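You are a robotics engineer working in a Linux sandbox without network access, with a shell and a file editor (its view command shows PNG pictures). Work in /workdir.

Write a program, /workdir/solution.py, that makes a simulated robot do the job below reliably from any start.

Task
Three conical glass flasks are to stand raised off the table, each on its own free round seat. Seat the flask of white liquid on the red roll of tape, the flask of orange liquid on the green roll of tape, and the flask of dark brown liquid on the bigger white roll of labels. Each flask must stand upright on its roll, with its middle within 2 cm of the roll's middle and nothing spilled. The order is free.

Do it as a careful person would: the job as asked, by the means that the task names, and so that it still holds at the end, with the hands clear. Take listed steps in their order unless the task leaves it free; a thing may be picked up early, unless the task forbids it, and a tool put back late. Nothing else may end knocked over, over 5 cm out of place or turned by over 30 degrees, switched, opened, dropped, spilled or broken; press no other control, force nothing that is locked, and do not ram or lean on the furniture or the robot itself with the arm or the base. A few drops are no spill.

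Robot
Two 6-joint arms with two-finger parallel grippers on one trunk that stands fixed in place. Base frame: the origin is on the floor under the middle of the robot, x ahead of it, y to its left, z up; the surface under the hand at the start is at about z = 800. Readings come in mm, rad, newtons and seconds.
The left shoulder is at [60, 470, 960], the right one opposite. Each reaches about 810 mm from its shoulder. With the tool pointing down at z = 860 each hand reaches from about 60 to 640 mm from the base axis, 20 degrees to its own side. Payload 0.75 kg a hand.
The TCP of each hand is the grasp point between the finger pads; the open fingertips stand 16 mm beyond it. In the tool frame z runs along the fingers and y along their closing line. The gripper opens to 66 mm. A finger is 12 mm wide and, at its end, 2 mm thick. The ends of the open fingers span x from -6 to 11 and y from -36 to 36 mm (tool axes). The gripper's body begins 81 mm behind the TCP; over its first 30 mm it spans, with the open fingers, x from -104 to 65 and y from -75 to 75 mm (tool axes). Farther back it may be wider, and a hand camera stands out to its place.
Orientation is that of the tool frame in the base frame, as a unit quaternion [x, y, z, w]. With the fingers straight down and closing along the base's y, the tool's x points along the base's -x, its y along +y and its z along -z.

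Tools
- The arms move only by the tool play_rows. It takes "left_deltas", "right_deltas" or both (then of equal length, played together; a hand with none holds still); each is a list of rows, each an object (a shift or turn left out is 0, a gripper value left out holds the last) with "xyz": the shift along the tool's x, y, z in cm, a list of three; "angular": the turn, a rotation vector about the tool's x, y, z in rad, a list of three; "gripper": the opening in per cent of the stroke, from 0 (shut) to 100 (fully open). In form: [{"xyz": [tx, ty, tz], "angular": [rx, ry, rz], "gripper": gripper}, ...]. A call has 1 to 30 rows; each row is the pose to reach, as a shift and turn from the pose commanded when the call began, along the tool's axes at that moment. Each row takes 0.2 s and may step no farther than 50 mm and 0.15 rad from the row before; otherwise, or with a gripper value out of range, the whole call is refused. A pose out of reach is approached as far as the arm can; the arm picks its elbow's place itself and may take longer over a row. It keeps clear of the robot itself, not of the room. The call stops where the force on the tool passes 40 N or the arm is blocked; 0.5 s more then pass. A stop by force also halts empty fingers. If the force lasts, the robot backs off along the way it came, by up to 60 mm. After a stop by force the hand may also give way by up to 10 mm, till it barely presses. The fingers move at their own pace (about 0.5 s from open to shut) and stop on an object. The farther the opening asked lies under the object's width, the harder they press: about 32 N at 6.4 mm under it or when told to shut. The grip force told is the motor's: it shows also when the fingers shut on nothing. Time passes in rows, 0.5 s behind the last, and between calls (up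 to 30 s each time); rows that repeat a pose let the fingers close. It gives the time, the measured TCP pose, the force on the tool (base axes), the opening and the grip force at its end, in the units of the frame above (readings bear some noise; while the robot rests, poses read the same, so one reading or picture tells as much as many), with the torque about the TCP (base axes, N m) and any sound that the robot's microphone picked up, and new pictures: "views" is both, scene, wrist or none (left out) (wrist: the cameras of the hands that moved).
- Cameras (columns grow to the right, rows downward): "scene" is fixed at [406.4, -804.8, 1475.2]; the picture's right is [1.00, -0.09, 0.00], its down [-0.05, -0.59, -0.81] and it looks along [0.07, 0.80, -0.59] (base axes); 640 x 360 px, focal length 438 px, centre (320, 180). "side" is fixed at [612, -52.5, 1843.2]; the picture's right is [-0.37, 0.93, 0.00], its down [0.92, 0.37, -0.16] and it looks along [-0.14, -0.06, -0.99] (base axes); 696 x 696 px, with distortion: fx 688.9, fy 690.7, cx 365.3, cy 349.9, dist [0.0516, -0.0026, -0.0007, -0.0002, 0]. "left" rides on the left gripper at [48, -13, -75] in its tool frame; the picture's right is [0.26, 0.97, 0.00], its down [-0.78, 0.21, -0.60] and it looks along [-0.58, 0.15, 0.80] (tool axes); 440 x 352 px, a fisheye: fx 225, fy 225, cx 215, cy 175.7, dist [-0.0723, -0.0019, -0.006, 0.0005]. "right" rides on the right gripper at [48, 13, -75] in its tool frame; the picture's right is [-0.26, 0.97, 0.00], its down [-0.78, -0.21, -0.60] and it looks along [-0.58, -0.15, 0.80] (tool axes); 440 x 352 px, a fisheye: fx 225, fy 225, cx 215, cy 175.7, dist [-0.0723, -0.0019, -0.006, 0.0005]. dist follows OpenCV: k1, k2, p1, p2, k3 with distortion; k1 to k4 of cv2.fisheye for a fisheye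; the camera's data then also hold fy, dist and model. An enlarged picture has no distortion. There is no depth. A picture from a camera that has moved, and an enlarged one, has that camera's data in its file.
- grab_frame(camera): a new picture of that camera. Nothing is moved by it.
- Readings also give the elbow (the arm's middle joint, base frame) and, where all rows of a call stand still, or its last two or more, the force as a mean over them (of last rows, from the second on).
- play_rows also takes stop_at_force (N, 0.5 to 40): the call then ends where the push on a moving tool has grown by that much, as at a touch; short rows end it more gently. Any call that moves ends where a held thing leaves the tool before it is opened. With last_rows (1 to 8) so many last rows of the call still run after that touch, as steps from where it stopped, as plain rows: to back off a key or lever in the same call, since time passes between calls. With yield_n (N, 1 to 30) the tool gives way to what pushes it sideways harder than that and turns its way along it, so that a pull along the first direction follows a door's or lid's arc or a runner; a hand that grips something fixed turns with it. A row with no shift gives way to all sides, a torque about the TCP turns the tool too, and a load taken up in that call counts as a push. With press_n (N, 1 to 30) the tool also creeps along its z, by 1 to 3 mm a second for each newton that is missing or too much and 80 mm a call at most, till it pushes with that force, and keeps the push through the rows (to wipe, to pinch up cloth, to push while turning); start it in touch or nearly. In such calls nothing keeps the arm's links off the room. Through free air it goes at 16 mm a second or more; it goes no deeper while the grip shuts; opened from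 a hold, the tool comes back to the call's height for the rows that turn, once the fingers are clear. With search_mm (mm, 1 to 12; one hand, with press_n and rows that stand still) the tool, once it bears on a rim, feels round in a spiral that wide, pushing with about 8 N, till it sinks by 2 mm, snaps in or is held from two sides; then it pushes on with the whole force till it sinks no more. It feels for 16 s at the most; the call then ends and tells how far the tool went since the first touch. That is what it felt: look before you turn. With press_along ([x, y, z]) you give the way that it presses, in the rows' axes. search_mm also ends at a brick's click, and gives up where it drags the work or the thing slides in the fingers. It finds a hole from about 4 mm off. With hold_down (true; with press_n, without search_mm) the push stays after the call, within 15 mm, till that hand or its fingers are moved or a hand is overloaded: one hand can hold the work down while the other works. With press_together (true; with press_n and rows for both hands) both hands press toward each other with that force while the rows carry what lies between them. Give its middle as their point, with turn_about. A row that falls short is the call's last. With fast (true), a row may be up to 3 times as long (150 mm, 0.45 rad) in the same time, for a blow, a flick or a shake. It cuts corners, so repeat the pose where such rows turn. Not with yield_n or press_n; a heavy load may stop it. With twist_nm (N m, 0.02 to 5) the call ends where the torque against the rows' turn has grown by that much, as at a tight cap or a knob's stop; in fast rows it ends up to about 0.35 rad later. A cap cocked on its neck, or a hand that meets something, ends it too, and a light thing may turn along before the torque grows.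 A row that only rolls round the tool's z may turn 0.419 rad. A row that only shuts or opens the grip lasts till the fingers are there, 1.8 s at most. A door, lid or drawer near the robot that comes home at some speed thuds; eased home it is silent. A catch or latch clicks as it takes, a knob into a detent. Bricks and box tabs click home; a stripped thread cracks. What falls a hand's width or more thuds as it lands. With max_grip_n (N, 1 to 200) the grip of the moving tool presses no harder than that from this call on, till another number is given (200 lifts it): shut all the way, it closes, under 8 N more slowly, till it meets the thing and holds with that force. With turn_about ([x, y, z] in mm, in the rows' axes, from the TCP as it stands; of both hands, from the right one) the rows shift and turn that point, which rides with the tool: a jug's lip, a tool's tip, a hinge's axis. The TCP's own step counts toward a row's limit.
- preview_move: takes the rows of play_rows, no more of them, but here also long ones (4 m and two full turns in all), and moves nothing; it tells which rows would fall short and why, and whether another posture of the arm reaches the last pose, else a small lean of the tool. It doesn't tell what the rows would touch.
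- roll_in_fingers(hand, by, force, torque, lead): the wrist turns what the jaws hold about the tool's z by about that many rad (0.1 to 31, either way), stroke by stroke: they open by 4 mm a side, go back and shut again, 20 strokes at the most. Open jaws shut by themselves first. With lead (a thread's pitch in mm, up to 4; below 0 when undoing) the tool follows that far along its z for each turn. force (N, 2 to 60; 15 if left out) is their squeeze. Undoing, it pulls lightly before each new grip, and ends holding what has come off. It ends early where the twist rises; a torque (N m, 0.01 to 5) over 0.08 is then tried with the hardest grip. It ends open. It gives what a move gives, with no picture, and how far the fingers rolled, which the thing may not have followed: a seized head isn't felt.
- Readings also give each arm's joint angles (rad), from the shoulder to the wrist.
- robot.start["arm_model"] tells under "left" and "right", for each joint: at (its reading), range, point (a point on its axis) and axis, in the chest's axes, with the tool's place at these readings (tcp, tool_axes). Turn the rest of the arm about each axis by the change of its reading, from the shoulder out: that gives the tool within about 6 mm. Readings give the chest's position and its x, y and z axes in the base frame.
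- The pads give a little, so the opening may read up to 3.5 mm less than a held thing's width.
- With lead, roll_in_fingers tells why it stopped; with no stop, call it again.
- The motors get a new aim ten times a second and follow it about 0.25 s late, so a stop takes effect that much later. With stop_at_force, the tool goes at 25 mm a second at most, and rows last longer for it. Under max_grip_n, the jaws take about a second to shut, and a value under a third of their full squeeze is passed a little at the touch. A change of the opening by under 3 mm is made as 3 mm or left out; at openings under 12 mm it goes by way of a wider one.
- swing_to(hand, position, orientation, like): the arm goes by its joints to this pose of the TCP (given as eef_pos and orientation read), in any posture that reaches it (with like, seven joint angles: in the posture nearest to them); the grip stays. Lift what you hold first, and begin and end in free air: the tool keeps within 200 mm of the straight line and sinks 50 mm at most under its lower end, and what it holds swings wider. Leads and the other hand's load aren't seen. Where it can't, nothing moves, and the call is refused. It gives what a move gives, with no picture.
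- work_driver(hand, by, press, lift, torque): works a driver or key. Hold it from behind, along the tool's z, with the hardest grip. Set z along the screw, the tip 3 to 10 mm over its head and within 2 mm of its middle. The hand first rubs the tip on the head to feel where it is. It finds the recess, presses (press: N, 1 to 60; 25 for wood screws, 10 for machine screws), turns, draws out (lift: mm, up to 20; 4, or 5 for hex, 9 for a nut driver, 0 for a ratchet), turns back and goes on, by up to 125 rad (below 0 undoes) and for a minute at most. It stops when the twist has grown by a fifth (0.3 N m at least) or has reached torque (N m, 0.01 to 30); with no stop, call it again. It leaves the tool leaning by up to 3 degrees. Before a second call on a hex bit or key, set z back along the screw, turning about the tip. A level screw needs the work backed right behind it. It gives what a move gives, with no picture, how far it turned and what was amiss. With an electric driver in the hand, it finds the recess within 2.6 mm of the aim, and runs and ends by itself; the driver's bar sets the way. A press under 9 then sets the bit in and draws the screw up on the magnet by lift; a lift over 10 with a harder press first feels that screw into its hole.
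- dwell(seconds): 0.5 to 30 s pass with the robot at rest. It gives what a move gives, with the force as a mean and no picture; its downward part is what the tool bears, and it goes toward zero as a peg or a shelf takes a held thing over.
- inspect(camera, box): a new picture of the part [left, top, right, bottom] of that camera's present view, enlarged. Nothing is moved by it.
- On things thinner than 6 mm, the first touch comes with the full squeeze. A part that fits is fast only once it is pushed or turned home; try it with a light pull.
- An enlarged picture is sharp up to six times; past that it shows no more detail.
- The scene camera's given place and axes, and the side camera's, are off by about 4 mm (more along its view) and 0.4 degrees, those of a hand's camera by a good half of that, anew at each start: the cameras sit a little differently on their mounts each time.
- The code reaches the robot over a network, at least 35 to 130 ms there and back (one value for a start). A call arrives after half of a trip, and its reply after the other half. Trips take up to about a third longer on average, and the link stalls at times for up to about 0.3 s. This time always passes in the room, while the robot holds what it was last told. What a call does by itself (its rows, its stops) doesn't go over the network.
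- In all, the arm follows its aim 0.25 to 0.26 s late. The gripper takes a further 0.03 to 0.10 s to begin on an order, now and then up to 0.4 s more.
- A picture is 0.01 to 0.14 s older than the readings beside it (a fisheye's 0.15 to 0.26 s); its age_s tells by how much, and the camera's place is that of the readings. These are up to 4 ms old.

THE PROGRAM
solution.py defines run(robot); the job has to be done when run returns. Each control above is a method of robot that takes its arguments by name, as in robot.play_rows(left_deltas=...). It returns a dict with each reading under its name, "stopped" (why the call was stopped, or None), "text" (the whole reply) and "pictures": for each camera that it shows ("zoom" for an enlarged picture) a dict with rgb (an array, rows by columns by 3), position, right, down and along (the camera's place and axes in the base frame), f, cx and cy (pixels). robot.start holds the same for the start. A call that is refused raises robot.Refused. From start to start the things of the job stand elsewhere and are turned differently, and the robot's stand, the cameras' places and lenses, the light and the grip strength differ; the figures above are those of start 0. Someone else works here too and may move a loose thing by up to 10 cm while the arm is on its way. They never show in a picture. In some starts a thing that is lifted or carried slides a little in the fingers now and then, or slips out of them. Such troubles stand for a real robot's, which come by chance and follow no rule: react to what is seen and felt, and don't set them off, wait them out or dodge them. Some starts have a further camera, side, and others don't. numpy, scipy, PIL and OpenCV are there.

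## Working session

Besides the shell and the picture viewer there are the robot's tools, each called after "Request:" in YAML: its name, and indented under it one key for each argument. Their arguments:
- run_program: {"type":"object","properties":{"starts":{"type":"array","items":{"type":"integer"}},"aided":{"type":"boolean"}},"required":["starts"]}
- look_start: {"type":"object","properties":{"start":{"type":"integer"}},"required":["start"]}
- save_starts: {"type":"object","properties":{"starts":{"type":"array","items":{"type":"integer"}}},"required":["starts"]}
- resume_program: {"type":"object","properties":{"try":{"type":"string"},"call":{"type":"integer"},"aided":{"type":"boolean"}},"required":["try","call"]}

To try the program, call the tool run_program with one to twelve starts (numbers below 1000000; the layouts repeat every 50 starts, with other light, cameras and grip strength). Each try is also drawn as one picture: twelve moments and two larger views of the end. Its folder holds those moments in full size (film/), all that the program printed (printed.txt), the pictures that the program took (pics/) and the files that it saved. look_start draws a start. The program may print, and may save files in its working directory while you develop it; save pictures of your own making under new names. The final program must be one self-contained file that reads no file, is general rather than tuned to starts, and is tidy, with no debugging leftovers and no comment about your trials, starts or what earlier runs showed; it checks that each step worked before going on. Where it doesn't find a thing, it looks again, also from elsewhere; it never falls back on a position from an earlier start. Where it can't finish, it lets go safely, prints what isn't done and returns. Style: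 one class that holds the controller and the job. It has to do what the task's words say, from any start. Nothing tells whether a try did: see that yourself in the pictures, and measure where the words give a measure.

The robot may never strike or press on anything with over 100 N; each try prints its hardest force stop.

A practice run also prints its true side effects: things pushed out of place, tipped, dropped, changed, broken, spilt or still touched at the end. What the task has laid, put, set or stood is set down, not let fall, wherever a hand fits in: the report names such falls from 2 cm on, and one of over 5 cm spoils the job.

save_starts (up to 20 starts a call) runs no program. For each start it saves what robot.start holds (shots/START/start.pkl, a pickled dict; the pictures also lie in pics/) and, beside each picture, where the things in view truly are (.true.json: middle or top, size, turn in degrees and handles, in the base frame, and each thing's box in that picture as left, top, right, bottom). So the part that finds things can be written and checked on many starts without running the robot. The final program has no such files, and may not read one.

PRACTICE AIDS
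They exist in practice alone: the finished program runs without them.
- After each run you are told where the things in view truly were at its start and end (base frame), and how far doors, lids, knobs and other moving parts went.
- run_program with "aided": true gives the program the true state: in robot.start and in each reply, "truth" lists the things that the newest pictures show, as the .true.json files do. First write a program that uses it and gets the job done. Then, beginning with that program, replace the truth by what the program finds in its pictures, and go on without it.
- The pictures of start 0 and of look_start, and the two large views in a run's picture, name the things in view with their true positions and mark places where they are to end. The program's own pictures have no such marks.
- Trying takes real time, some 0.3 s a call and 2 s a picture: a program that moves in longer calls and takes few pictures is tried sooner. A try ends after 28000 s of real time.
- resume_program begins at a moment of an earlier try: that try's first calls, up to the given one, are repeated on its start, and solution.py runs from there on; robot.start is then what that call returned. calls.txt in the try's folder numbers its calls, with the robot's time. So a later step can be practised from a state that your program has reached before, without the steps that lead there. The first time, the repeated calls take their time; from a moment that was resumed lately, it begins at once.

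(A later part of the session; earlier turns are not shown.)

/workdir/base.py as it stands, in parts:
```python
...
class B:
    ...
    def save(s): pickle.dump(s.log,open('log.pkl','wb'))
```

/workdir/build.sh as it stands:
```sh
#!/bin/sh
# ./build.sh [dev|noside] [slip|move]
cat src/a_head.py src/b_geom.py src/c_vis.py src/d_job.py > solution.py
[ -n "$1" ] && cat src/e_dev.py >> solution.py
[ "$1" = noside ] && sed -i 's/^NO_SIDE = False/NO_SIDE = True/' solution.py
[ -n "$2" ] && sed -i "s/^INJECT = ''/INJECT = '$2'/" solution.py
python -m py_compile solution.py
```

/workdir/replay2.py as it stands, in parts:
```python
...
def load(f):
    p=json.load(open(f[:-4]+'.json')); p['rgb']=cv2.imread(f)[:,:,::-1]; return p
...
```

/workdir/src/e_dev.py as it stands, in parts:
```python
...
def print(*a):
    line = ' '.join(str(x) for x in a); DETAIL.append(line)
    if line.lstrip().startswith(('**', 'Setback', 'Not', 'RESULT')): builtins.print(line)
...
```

```bash
cd /workdir && grep -n "" runs/029_start6636/detail.txt | sed -n 32,100p | cut -c1-220
```

```text
32:MAP white[604 196 819]e[6 1] orange[427   2 800]e[7 2] dark[ 426 -148  800]e[6 2] red[603 195 800]e[4 2] green[589  58 800]e[5 2] label[536 -60 800]e[5 2]
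33:PLAN orange right pitch 30 head 16 t 55.4 cpu 0.1
34:  look 15 rot [2.7 3.7 1. ] shift [ 7.8 11.6 21.6] green:2 orange:1 white:0
35:  settle [-0.1  1.1 -2.9]
36:  look 6 rot [4.3 4.  0.8] shift [-4.5  7.3  1.9] dark:3 label:2 orange:1 white:1
37:  settle [-3.3 -3.  -6. ] [ 0.3  0.7 -0.7]
38:  look 4 rot [4.3 3.7 1.1] shift [-2.7  7.4 -0.7] orange:0 white:0
39:  settle [ 1.7 -0.4  0.1]
40:  look 4 rot [3.7 3.6 1.3] shift [-3.   7.9  1.8] green:0 orange:1 white:1
41:  ** SLID orange [ 6.4 -4.5  1.2] t 72.4
42:  hold w 33.3 neck [ 3.4 -2.4  1.2]  slid 7.9 foot [430.2   6.9 804.8] t 72.4 zerr 3.8 tilt 2
43:  hold w 33.3 neck [ 3.8 -1.7  0.4]  slid 1.1 foot [428.9   5.5 805.4] t 73.4 zerr 3.4 tilt 2
44:  hold w 33.3 neck [ 3.6 -2.   1.4]  slid 1.1 foot [428.    2.3 805.3] t 74.7 zerr 3.3 tilt 3
45:  hold w 33.3 neck [ 4.1 -1.9  0.5]  slid 1.0 foot [428.8   3.7 810.8] t 75.7 zerr 3.8 tilt 2
46:  hold w 33.3 neck [ 4.8 -1.6  1. ]  slid 0.9 foot [430.2   6.7 815.5] t 77.0 zerr 3.5 tilt 1
47:  settle [ -0.3   0.2 -11.3] [ -1.   -0.9 -10.7] [-0.7 -0.9 -6. ] [-0.6  0.2 -1.7]
48:    follow [-1.6 -0.8  0. ] missing  rel err [ 3.2 -1.6  2. ] tilt 1
49:  hold w 33.3 neck [ 3.6 -2.3  1.3]  slid 1.4 foot [457.7  55.  812.6] t 79.5 zerr 1.6 tilt 2
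50:  settle [-3.6 -0.4 -2.1]
51:    follow [-0.3 -1.   0. ] missing  rel err [ 3.1 -2.5  0.1] tilt 2
52:  hold w 33.3 neck [ 3.8 -1.5  0.5]  slid 1.2 foot [494.3 103.9 816.8] t 82.1 zerr -1.2 tilt 2
53:  settle [ 0.9 -1.7  0.2]
54:    follow [1.7 0.4 0. ] missing  rel err [ 2.7 -1.2 -1.7] tilt 2
55:  settle [-0.3  2.6 -7.2] [-0.2 -0.1  1.7]
56:  hold w 33.3 neck [ 3.7 -1.6  0.5]  slid 0.0 foot [517.3  92.  831.8] t 86.0 zerr -2.2 tilt 2
57:  settle [ 1.3 -2.  -3.2]
58:  hold w 31.2 neck [ 3.1 -1.6 -5.5]  slid 5.9 foot [553.2  71.4 837.3] t 87.9 zerr -2.7 tilt 5
59:  settle [ 0.7  0.8 -0. ]
60:  hold w 31.2 neck [ 3.1 -1.6 -5.4]  slid 0.0 foot [587.2  54.1 831.4] t 89.4 zerr -4.6 tilt 6
61:  settle [-1.5 -2.5 -3.7]
62:    follow [10.   1.1  0. ] missing {'green'} rel err [ 6.8  0.7 -5.1] tilt 6
63:  ** STOP 91.6 stopped in row 1 (right hand): the force on the tool passed its limit at 40 N (the readings are from after the stop); the commanded pose is now the measured one [('stopped in row 1 (right hand)', 'the f
64:  settle
65:Setback of the right hand: stopped in row 1 (right hand): the force on the tool passed its limit at 40 N (the readings are from after the stop); the commanded pose is now the measured one
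66:  hold w 30.3 neck [ 2.2 -1.4 -9.2]  slid 3.9 foot [585.4  56.8 831. ] t 92.7 zerr -3.0 tilt 6
67:  settle [ 0.8  1.6 12.9] [ 1.8 -0.7 12.5] [ 0.3 -1.3  2.8]
68:  glide [-0.3  0.7  9.9]
69:  down [15.7  7.8  4.9 14.4 17.7  9.  12.  12.7  4.3  3.4  3.2] xy [-80.6  46.4]
70:  glide [ 1.  -2.7 14.3]
71:MAP white[604 196 819]e[6 1] orange[508 106 800]e[7 1] dark[ 426 -148  800]e[6 2] red[603 195 800]e[4 2] green[589  58 800]e[5 2] label[536 -60 800]e[5 2]
72:PLAN orange right pitch 30 head 40 t 118.4 cpu 0.1
73:  look 15 rot [5.1 3.4 0.7] shift [12.3 -1.2 14.2] dark:1 green:1 orange:2 white:1
74:  settle [ 0.8  3.3 -6.6]
75:  look 6 rot [4.6 4.5 1.9] shift [0.2 3.3 6.8] green:0 orange:0
76:  settle [-0.3  2.2  4.7]
77:  look 4 rot [4.5 4.6 2.1] shift [1.7 4.7 7.2] orange:1 white:1
78:  settle [ 1.3 -2.1 -0.8]
79:  look 4 rot [4.6 4.6 2.1] shift [2.  5.5 9.9] orange:0
80:  ** SLID orange [ 8.3 -1.2 -0.8] t 135.1
81:  hold w 33.0 neck [ 6.5 -0.8 -0.1]  slid 8.4 foot [512.1 107.  807.8] t 135.1 zerr 6.8 tilt 2
82:  hold w 33.0 neck [ 6.5 -0.9 -0.1]  slid 0.0 foot [512.4 103.2 808.2] t 136.1 zerr 6.2 tilt 2
83:  hold w 33.0 neck [ 6.5 -0.9 -0.1]  slid 0.0 foot [511.8 104.2 807.6] t 137.2 zerr 5.6 tilt 2
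84:  hold w 33.0 neck [ 6.5 -0.7 -0.1]  slid 0.1 foot [510.6 104.6 807.3] t 138.3 zerr 5.3 tilt 2
85:  hold w 33.0 neck [ 6.8 -1.2 -0.1]  slid 0.6 foot [512.6 106.8 812.8] t 139.3 zerr 5.8 tilt 2
86:  settle [ 0.7 -1.9 -7.7] [ 0.3 -1.6 -8.3] [-0.4 -0.9 -8.7] [ 0.8 -0.2 -3.4]
87:    follow [-3.8  0.8  0. ] missing  rel err [ 4.4 -2.   4.3] tilt 2
88:  hold w 33.0 neck [ 6.6 -0.8 -1.2]  slid 1.2 foot [501.7 105.9 816.5] t 141.4 zerr 7.5 tilt 2
89:  settle [-1.   0.   0.1]
90:    follow [0.  0.7 0. ] missing  rel err [ 5.4 -1.9  7. ] tilt 2
91:  hold w 33.0 neck [ 5.9 -1.4  0.5]  slid 1.9 foot [493.7 106.4 814.6] t 143.3 zerr 6.6 tilt 2
92:  settle [ 0.2 -0.8  0. ]
93:    follow [-0.9 -0.7  0. ] missing  rel err [ 4.4 -1.8  6.1] tilt 2
94:  settle [-1.6 -0.6 -2.4]
95:  hold w 33.0 neck [ 6.5 -1.  -1.2]  slid 1.9 foot [516.3  93.6 838.4] t 146.4 zerr 7.4 tilt 2
96:  settle [ 0.4 -0.4  2. ]
97:  hold w 33.0 neck [ 6.3 -1.2  0.8]  slid 2.1 foot [558.2  75.6 833.7] t 148.1 zerr 5.7 tilt 2
98:  settle [-0.1  0.3 -0.1]
99:  hold w 33.0 neck [ 6.6 -0.5 -1.2]  slid 2.1 foot [587.9  56.8 835.2] t 149.6 zerr 5.2 tilt 3
100:  settle [-0.6  0.7 -1. ]
```

View /workdir/runs/029_start6636/film.png

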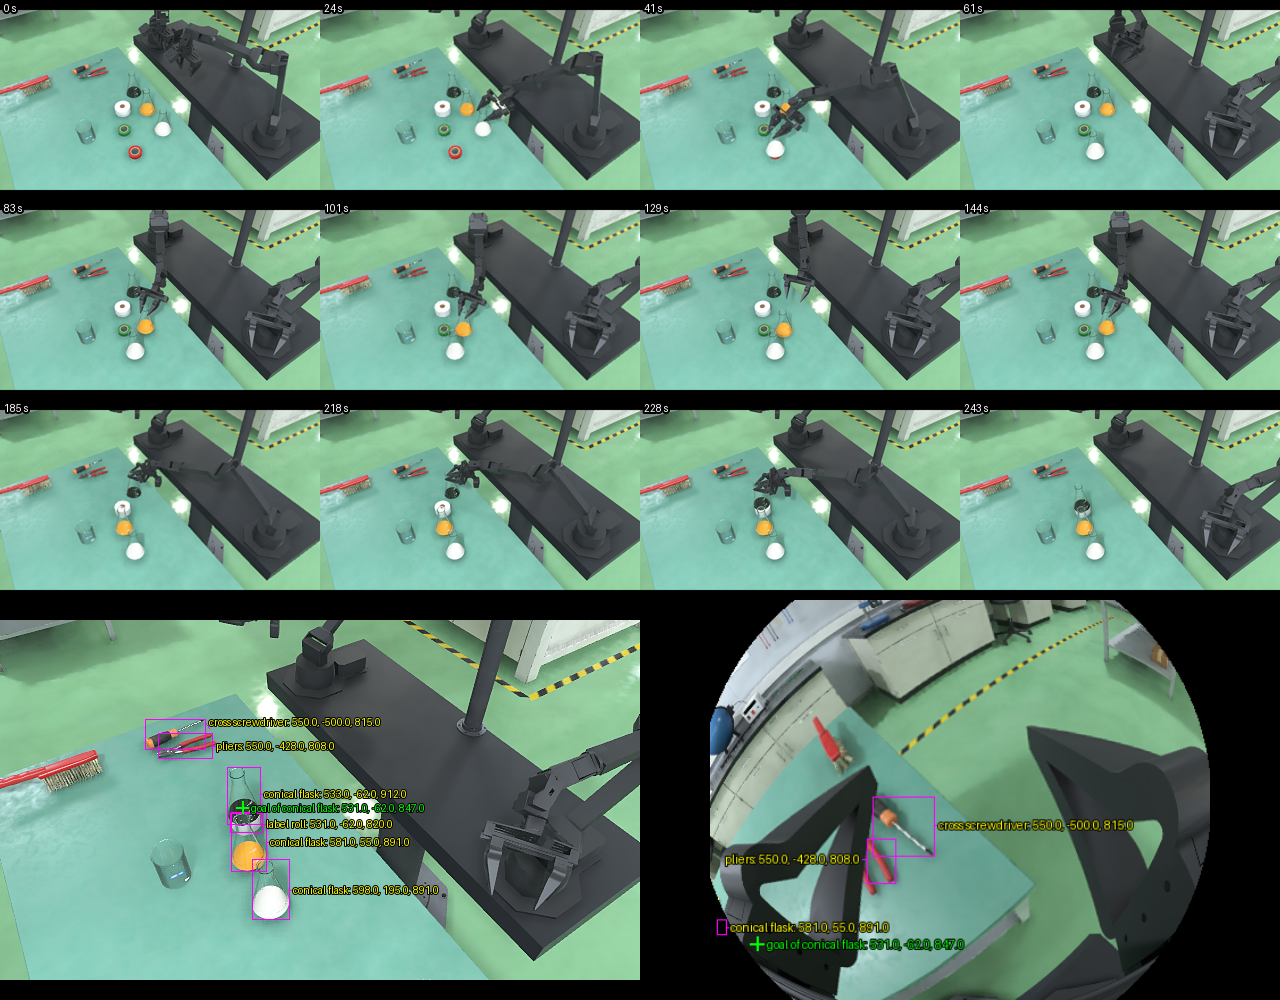

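```bash
cd /workdir && python - <<'EOF'
import pickle,numpy as np
np.set_printoptions(precision=2,suppress=True,linewidth=220)
L=pickle.load(open('runs/029_start6636/leads.pkl','rb'))
for i,l in enumerate(L):
    if l['hand']=='right' and i<65: print(i,l['held'],l['stage'],'q',l['q'],'lead',np.degrees(l['lead']).round(1),'err',l['err'].round(1))
EOF
cat src/b_geom.py
```

```text
20 None  q [ 1.28  0.2   0.    1.52 -1.04  1.02 -1.74] lead [ 0.1  0.   0.  -1.2 -0.  -0.7 -0.4] err [ 0.5 -4.8 -5.5]
21 None  q [ 1.32  0.38  0.    1.82 -1.4   0.91 -1.19] lead [ 0.3 -0.1  0.   0.1 -0.6  0.1  0.2] err [-0.1  1.1 -2.9]
22 None  q [ 1.21  0.49  0.    1.67 -1.42  0.85 -1.29] lead [-0.2 -0.2  0.  -1.  -0.4 -0.2 -0.6] err [-3.3 -3.  -6. ]
23 None  q [ 1.2   0.5   0.    1.65 -1.41  0.85 -1.31] lead [-0.2 -0.3  0.  -0.7 -0.4 -0.1  0.2] err [ 0.3  0.7 -0.7]
24 None  q [ 1.14  0.59  0.    1.54 -1.44  0.8  -1.33] lead [-0.  -0.3  0.  -0.8 -0.2 -0.1 -0.3] err [ 1.7 -0.4  0.1]
25 orange  q [ 1.14  0.6   0.    1.53 -1.42  0.8  -1.35] lead [ 0.1 -1.5  0.  -0.9  0.6  0.4 -1.5] err [ -0.3   0.2 -11.3]
26 orange  q [ 1.14  0.6   0.    1.53 -1.39  0.81 -1.39] lead [ 0.  -2.5  0.  -0.6 -0.5  0.2 -0.1] err [ -1.   -0.9 -10.7]
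27 orange  q [ 1.14  0.59  0.    1.54 -1.41  0.8  -1.37] lead [ 0.  -3.   0.  -0.2 -0.6  0.   0.4] err [-0.7 -0.9 -6. ]
28 orange  q [ 1.14  0.58  0.    1.53 -1.41  0.8  -1.36] lead [-0.  -3.1  0.  -0.8 -0.5  0.  -0.1] err [-0.6  0.2 -1.7]
29 orange  q [ 1.09  0.7   0.    1.3  -1.32  0.66 -1.61] lead [-0.4 -0.5  0.  -1.4  0.5 -0.5 -0.9] err [-3.6 -0.4 -2.1]
30 orange  q [ 1.03  0.87  0.    0.96 -1.03  0.55 -2.01] lead [-0.2 -0.1  0.  -2.1  1.1 -0.  -1.3] err [ 0.9 -1.7  0.2]
31 orange  q [ 1.04  0.88  0.    0.91 -0.95  0.58 -2.09] lead [ 0.1 -3.9  0.  -1.  -0.   0.1 -0.5] err [-0.3  2.6 -7.2]
32 orange  q [ 1.04  0.86  0.    0.93 -0.97  0.58 -2.07] lead [ 0.1 -3.7  0.  -0.1 -0.4 -0.1 -0.2] err [-0.2 -0.1  1.7]
33 orange  q [ 0.99  0.87  0.    0.91 -0.92  0.55 -2.15] lead [ 0.  -0.7  0.  -1.1 -0.2 -0.  -0.1] err [ 1.3 -2.  -3.2]
34 orange  q [ 0.92  0.91  0.    0.83 -0.8   0.52 -2.31] lead [-0.  -1.1  0.  -0.2 -0.5 -0.7  0.5] err [ 0.7  0.8 -0. ]
35 orange  q [ 0.85  0.97  0.    0.72 -0.67  0.51 -2.47] lead [-0.1 -0.6  0.  -1.5  0.3 -0.  -0.4] err [-1.5 -2.5 -3.7]
36 orange  q [ 0.86  0.93  0.    0.77 -0.71  0.49 -2.41] lead [ 0.1 -2.8  0.  -0.7 -0.8  0.2  0.7] err [ 0.8  1.6 12.9]
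37 orange  q [ 0.86  0.93  0.    0.78 -0.73  0.49 -2.38] lead [ 0.2 -0.2  0.   0.3 -0.6  0.1  0.3] err [ 1.8 -0.7 12.5]
38 orange  q [ 0.86  0.93  0.    0.79 -0.72  0.49 -2.39] lead [ 0.4  0.3  0.  -0.1 -0.1  0.2 -0.3] err [ 0.3 -1.3  2.8]
39 orange  q [ 1.02  0.87  0.    0.9  -0.95  0.57 -2.1 ] lead [ 0.2 -2.7  0.   0.3 -0.5  0.1  0.3] err [-0.3  0.7  9.9]
40 orange down q [ 1.02  0.89  0.    0.96 -1.07  0.51 -1.96] lead [ 0.2  1.   0.  -0.9 -0.1  0.3 -0.4] err [-2.5  0.5  7.7]
41 orange down q [ 1.02  0.91  0.    0.95 -1.07  0.52 -1.96] lead [ 0.2  0.9  0.  -2.   1.2  0.7 -1.5] err [-0.7 -0.3 -3.9]
42 orange down q [ 1.02  0.92  0.    0.93 -1.08  0.52 -1.95] lead [ 0.1  0.5  0.  -1.  -0.2  0.2  0. ] err [1.2 1.8 1.1]
43 orange down q [ 1.02  0.91  0.    0.93 -1.08  0.52 -1.95] lead [ 0.1 -2.7  0.   0.1 -1.  -0.2  0.9] err [ 1.4  2.3 13.5]
44 orange down q [ 1.02  0.9   0.    0.93 -1.03  0.54 -2.  ] lead [ 0.1 -2.8  0.   0.6 -0.7 -0.2  0.3] err [-0.2 -0.1  7.3]
45 orange down q [ 1.02  0.9   0.    0.95 -1.06  0.53 -1.97] lead [ 0.1  0.4  0.   0.  -0.5  0.   0.4] err [-1.1 -0.9 -4.7]
46 orange down q [ 1.02  0.91  0.    0.93 -1.07  0.52 -1.95] lead [ 0.   0.5  0.  -0.9 -1.2 -0.1  0.9] err [0.9 2.3 7. ]
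47 orange down q [ 1.02  0.9   0.    0.94 -1.04  0.53 -1.97] lead [ 0.  -2.9  0.   0.7 -0.8  0.1  0.8] err [-0.3 -0.4  4.5]
48 orange down q [ 1.02  0.91  0.    0.96 -1.09  0.52 -1.94] lead [ 0.   0.6  0.  -0.3  0.1 -0.  -0.5] err [-0.9 -2.2 -4.4]
49 orange down q [ 1.02  0.92  0.    0.94 -1.1   0.52 -1.91] lead [-0.   0.6  0.  -1.5  0.6 -0.1 -0.8] err [0.5 0.8 3. ]
50 orange down q [ 1.02  0.92  0.    0.94 -1.09  0.51 -1.92] lead [-0.   0.8  0.   0.7  0.7  0.  -1. ] err [0.1 1.3 3.8]
51 None  q [ 1.06  0.67  0.    1.28 -1.26  0.52 -1.71] lead [ 0.4 -1.7  0.  -0.2  0.1  0.7 -0.3] err [ 1.  -2.7 14.3]
52 None  q [ 0.05 -0.9   0.    2.49 -0.95  0.75 -2.02] lead [ 2.  -0.4  0.   0.  -1.7  2.1  1.4] err [-1.2 -0.2  6.3]
53 None  q [ 1.06  0.41  0.    1.21 -0.65  0.62 -2.46] lead [ 0.2  0.2  0.  -1.4 -0.3 -0.4  0.3] err [-2.5  2.9 -4.5]
54 None  q [ 1.07  0.57  0.    1.44 -1.21  0.4  -1.84] lead [ 0.3 -0.4  0.   0.4 -1.4  0.   1.3] err [ 0.8  3.3 -6.6]
55 None  q [ 1.02  0.74  0.    1.19 -1.11  0.41 -1.98] lead [-0.2 -0.4  0.  -1.   0.2  0.2 -0.4] err [-0.3  2.2  4.7]
56 None  q [ 1.    0.91  0.    0.96 -0.96  0.43 -2.15] lead [-0.1 -0.4  0.  -0.9 -0.2  0.1  0. ] err [ 1.3 -2.1 -0.8]
57 orange  q [ 1.    0.91  0.    0.94 -0.93  0.46 -2.18] lead [-0.  -2.2  0.  -0.7 -0.  -0.   0.1] err [ 0.7 -1.9 -7.7]
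58 orange  q [ 1.    0.91  0.    0.94 -0.94  0.45 -2.17] lead [-0.  -2.8  0.   0.1  0.6 -0.3 -0.6] err [ 0.3 -1.6 -8.3]
59 orange  q [ 1.    0.91  0.    0.94 -0.92  0.45 -2.2 ] lead [ 0.  -3.4  0.  -0.8 -0.1 -0.3  0.1] err [-0.4 -0.9 -8.7]
60 orange  q [ 1.    0.91  0.    0.94 -0.93  0.45 -2.18] lead [ 0.1 -3.8  0.  -0.6 -1.2 -0.4  1.1] err [ 0.8 -0.2 -3.4]
61 orange  q [ 1.03  0.9   0.    0.95 -1.04  0.51 -2.03] lead [ 0.1 -3.8  0.   0.1  0.2  0.1 -0.5] err [-1.   0.   0.1]
62 orange  q [ 1.05  0.9   0.    0.96 -1.08  0.57 -1.97] lead [ 0.2 -3.6  0.   0.1 -0.6  0.3  0.6] err [ 0.2 -0.8  0. ]
63 orange  q [ 1.05  0.87  0.    0.94 -1.02  0.59 -2.03] lead [ 0.2 -3.5  0.  -1.2 -0.3  0.2 -0.1] err [-1.6 -0.6 -2.4]
64 orange  q [ 1.    0.88  0.    0.93 -1.    0.56 -2.07] lead [-0.  -0.5  0.  -1.3 -0.  -0.2 -0.2] err [ 0.4 -0.4  2. ]


# ---------------------------------------------------------------- geometry

def unit(vector):
    return vector / np.linalg.norm(vector, axis=-1, keepdims=True)


def turn(rotvec):
    return Rotation.from_rotvec(rotvec).as_matrix()


def turn_between(start, end):
    """The rotation vector, in base axes, that takes one orientation to another."""
    return Rotation.from_matrix(end @ start.T).as_rotvec()


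def apart(a, b):
    """Distance as seen from above."""
    return float(np.hypot(a[0] - b[0], a[1] - b[1]))


def at_level(place, level):
    return np.array([place[0], place[1], level])


def bearing(start, end):
    return np.arctan2(end[1] - start[1], end[0] - start[0])


def ahead(heading):
    return np.array([np.cos(heading), np.sin(heading), 0.0])


def grip_axes(heading, pitch):
    """Tool axes with the fingers pitched down, closing level, and the camera on top."""
    z = ahead(heading) * np.cos(pitch) - UP * np.sin(pitch)
    x = ahead(heading) * np.sin(pitch) + UP * np.cos(pitch)
    return np.column_stack([x, np.cross(z, x), z])


def between(poses, step, angle_step):
    """Places and axes that fill a chain of poses in steps no longer than those given."""
    places, axes = [poses[0][0][None]], [poses[0][1][None]]
    for (p0, r0), (p1, r1) in zip(poses, poses[1:]):
        swing = turn_between(r0, r1)
        count = max(np.linalg.norm(p1 - p0) / step, np.linalg.norm(swing) / angle_step, 1)
        share = np.linspace(0, 1, int(np.ceil(count)) + 1)[1:, None]
        places.append(p0 + share * (p1 - p0))
        axes.append(turn(share * swing) @ r0)
    return np.concatenate(places), np.concatenate(axes)


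def read_arm(model, chest):
    """Link lengths and joint conventions out of the robot's own arm model."""
    point, axis, at = np.array(model["point"]), np.array(model["axis"]), model["at"]
    upper, fore = point[3] - point[1], point[5] - point[3]
    return {"shoulder": point[1] + chest,
            "upper": np.linalg.norm(upper),
            "fore": np.linalg.norm(fore),
            "hand": np.linalg.norm(model["tcp"] - point[5]),
            "crank": np.arctan2(np.cross(UP, upper) @ axis[1], upper[2]) - at[1],
            "sense": np.sign(axis[0][2]),
            "range": np.array(model["range"])}


def arm_postures(arm, places, axes):
    """Joint angles, elbows, wrists and the spare reach for tool poses, with the elbow up."""
    wrist = places - arm["hand"] * axes[:, :, 2]
    reach = wrist - arm["shoulder"]
    waist = np.arctan2(reach[:, 1], reach[:, 0])
    span = np.linalg.norm(reach, axis=1)
    lean = np.arccos(reach[:, 2] / span)
    a, b = arm["upper"], arm["fore"]
    upper = lean - np.arccos(np.clip((a * a + span ** 2 - b * b) / (2 * a * span), -1, 1))
    fore = lean + np.arccos(np.clip((b * b + span ** 2 - a * a) / (2 * b * span), -1, 1))
    elbow = arm["shoulder"] + a * np.column_stack(
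        [np.sin(upper) * np.cos(waist), np.sin(upper) * np.sin(waist), np.cos(upper)])
    m = Rotation.from_euler("ZY", np.column_stack([waist, fore])).inv().as_matrix() @ axes
    shoulder = upper - arm["crank"]
    joints = np.column_stack([
        arm["sense"] * waist, shoulder, np.zeros(len(span)), fore - shoulder,
        arm["sense"] * np.arctan2(m[:, 1, 2], m[:, 0, 2]),
        np.arccos(np.clip(m[:, 2, 2], -1, 1)),
        arm["sense"] * np.arctan2(m[:, 2, 1], -m[:, 2, 0])])
    return joints, elbow, wrist, a + b - span


def arm_poses(arm, joints):
    """Tool places and axes for joint angles."""
    waist, roll, spin = arm["sense"] * joints[:, [0, 4, 6]].T
    upper, fore = joints[:, 1] + arm["crank"], joints[:, 1] + joints[:, 3]
    link = [Rotation.from_euler("ZY", np.column_stack([waist, lean])) for lean in (upper, fore)]
    axes = (link[1] * Rotation.from_euler("ZYZ", np.column_stack([roll, joints[:, 5], spin]))
            ).as_matrix()
    wrist = arm["shoulder"] + link[0].apply(arm["upper"] * UP) + link[1].apply(arm["fore"] * UP)
    return wrist + arm["hand"] * axes[:, :, 2], axes


def cylinders(places, but):
    """All bodies but one as rows of x, y, radius, bottom, top."""
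    return np.array([(x, y, radius, z + bottom, z + top)
                     for name, (x, y, z) in places.items() if name != but
                     for radius, bottom, top in BODY[name]]).reshape(-1, 5)


def least_gap(points, solids, radius=0.0, height=0.0, pad=0.0):
    """The least gap between upright cylinders on the points, grown by pad, and the solids."""
    if not len(solids):
        return np.inf
    x, y, z = (points[..., i, None] for i in range(3))
    across = np.hypot(x - solids[:, 0], y - solids[:, 1]) - solids[:, 2] - radius
    upright = np.maximum(z - solids[:, 4], solids[:, 3] - z - height)
    gap = np.where((across > 0) & (upright > 0),
                   np.hypot(across, upright), np.maximum(across, upright))
    return float((gap.min(-1) - pad).min())


def path_room(arm, skew, poses, solids, laden=False):
    """The least room along a path of the hand, with or without a flask. Little spare reach
    counts as little room, and a path that the arm can't follow at ease gives -inf."""
    places, axes = between(poses, 20.0, 0.1)
    joints, elbow, wrist, spare = arm_postures(arm, places - skew[3:], turn(-skew[:3]) @ axes)
    margin = np.minimum(joints - arm["range"][:, 0], arm["range"][:, 1] - joints)
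    if (spare.min() < 6 or joints[:, 5].min() < 0.26 or np.delete(margin, 2, 1).min() < 0.2
            or np.abs(np.diff(joints, axis=0)).max(initial=0) > 0.7):
        return -np.inf
    balls = places[:, None] + HAND_BALLS[:, :3] @ axes.transpose(0, 2, 1)
    forearm = wrist[:, None] + np.linspace(0.15, 0.75, 4)[:, None] * (elbow - wrist)[:, None]
    room = min(least_gap(balls, solids, pad=HAND_BALLS[:, 3]),
               least_gap(forearm, solids, pad=FOREARM_RADIUS), 8 + 0.4 * spare.min())
    for radius, bottom, top in FLASK_BODY if laden else []:
        slabs = places + (bottom - GRIP_HEIGHT) * UP
        room = min(room, least_gap(slabs, solids, radius, top - bottom))
    return room


def axes_merit(score):
    """What the room round a grip adds to a plan's score; lack of it weighs much."""
    return 0.1 * score - max(15 - score, 0)
```

```bash
cd /workdir && python - <<'EOF'
import pickle,numpy as np
from PIL import Image, ImageDraw
L=pickle.load(open('runs/029_start6636/log.pkl','rb'))
S=[l for l in L if 85<l['clock']<94]
print([(l['cam'],l['clock']) for l in S])
W=Image.new('RGB',(1760,1060)); x=0
for l in S:
    im=Image.fromarray(np.uint8(l['pic']['rgb'])); ImageDraw.Draw(im).text((4,4),f"{l['cam']} {l['clock']}",fill='yellow')
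    if l['cam']=='right': W.paste(im,(x,0)); x+=440
    elif l['cam']=='side': W.paste(im,(0,356))
    else: W.paste(im.resize((1060,596)),(700,356))
W.save('/tmp/a.png')
EOF
```

```text
[('right', 86.0), ('right', 87.9), ('right', 89.4), ('side', 89.4), ('scene', 89.4), ('right', 92.7)]
```

View /tmp/a.png

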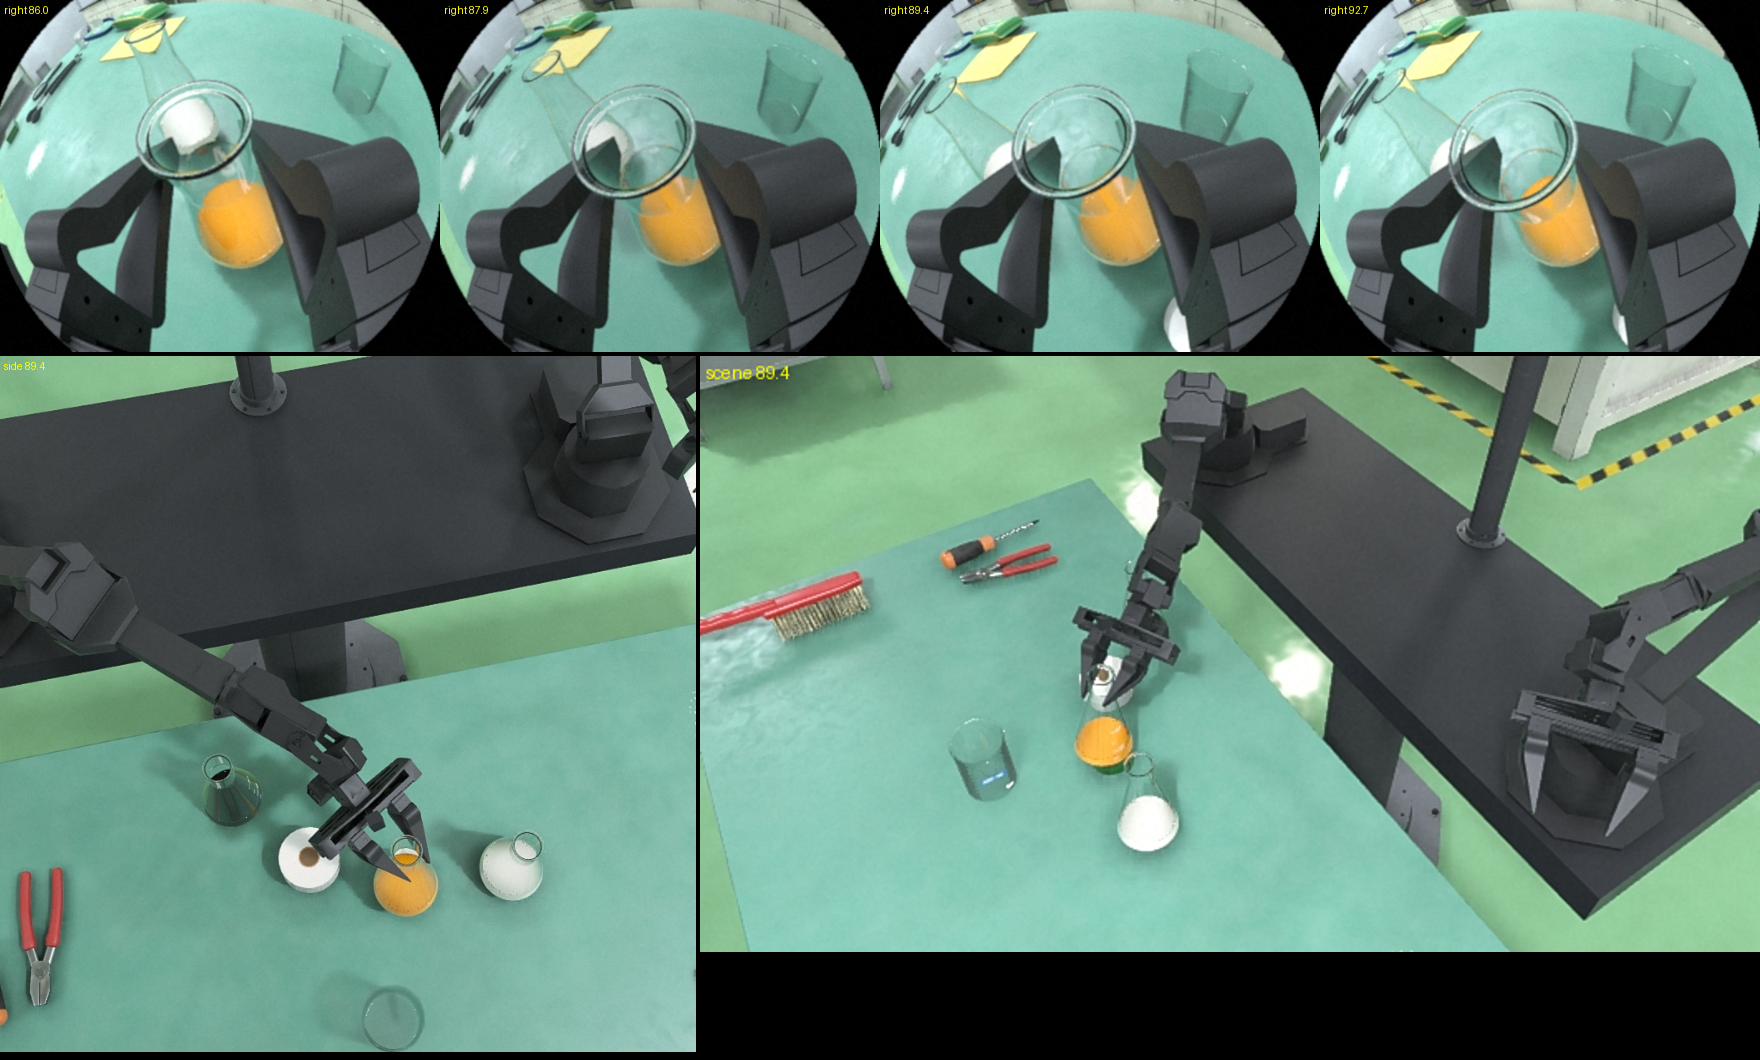

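```bash
cd /workdir && ./build.sh dev slip && echo ok
```

```text
ok
```

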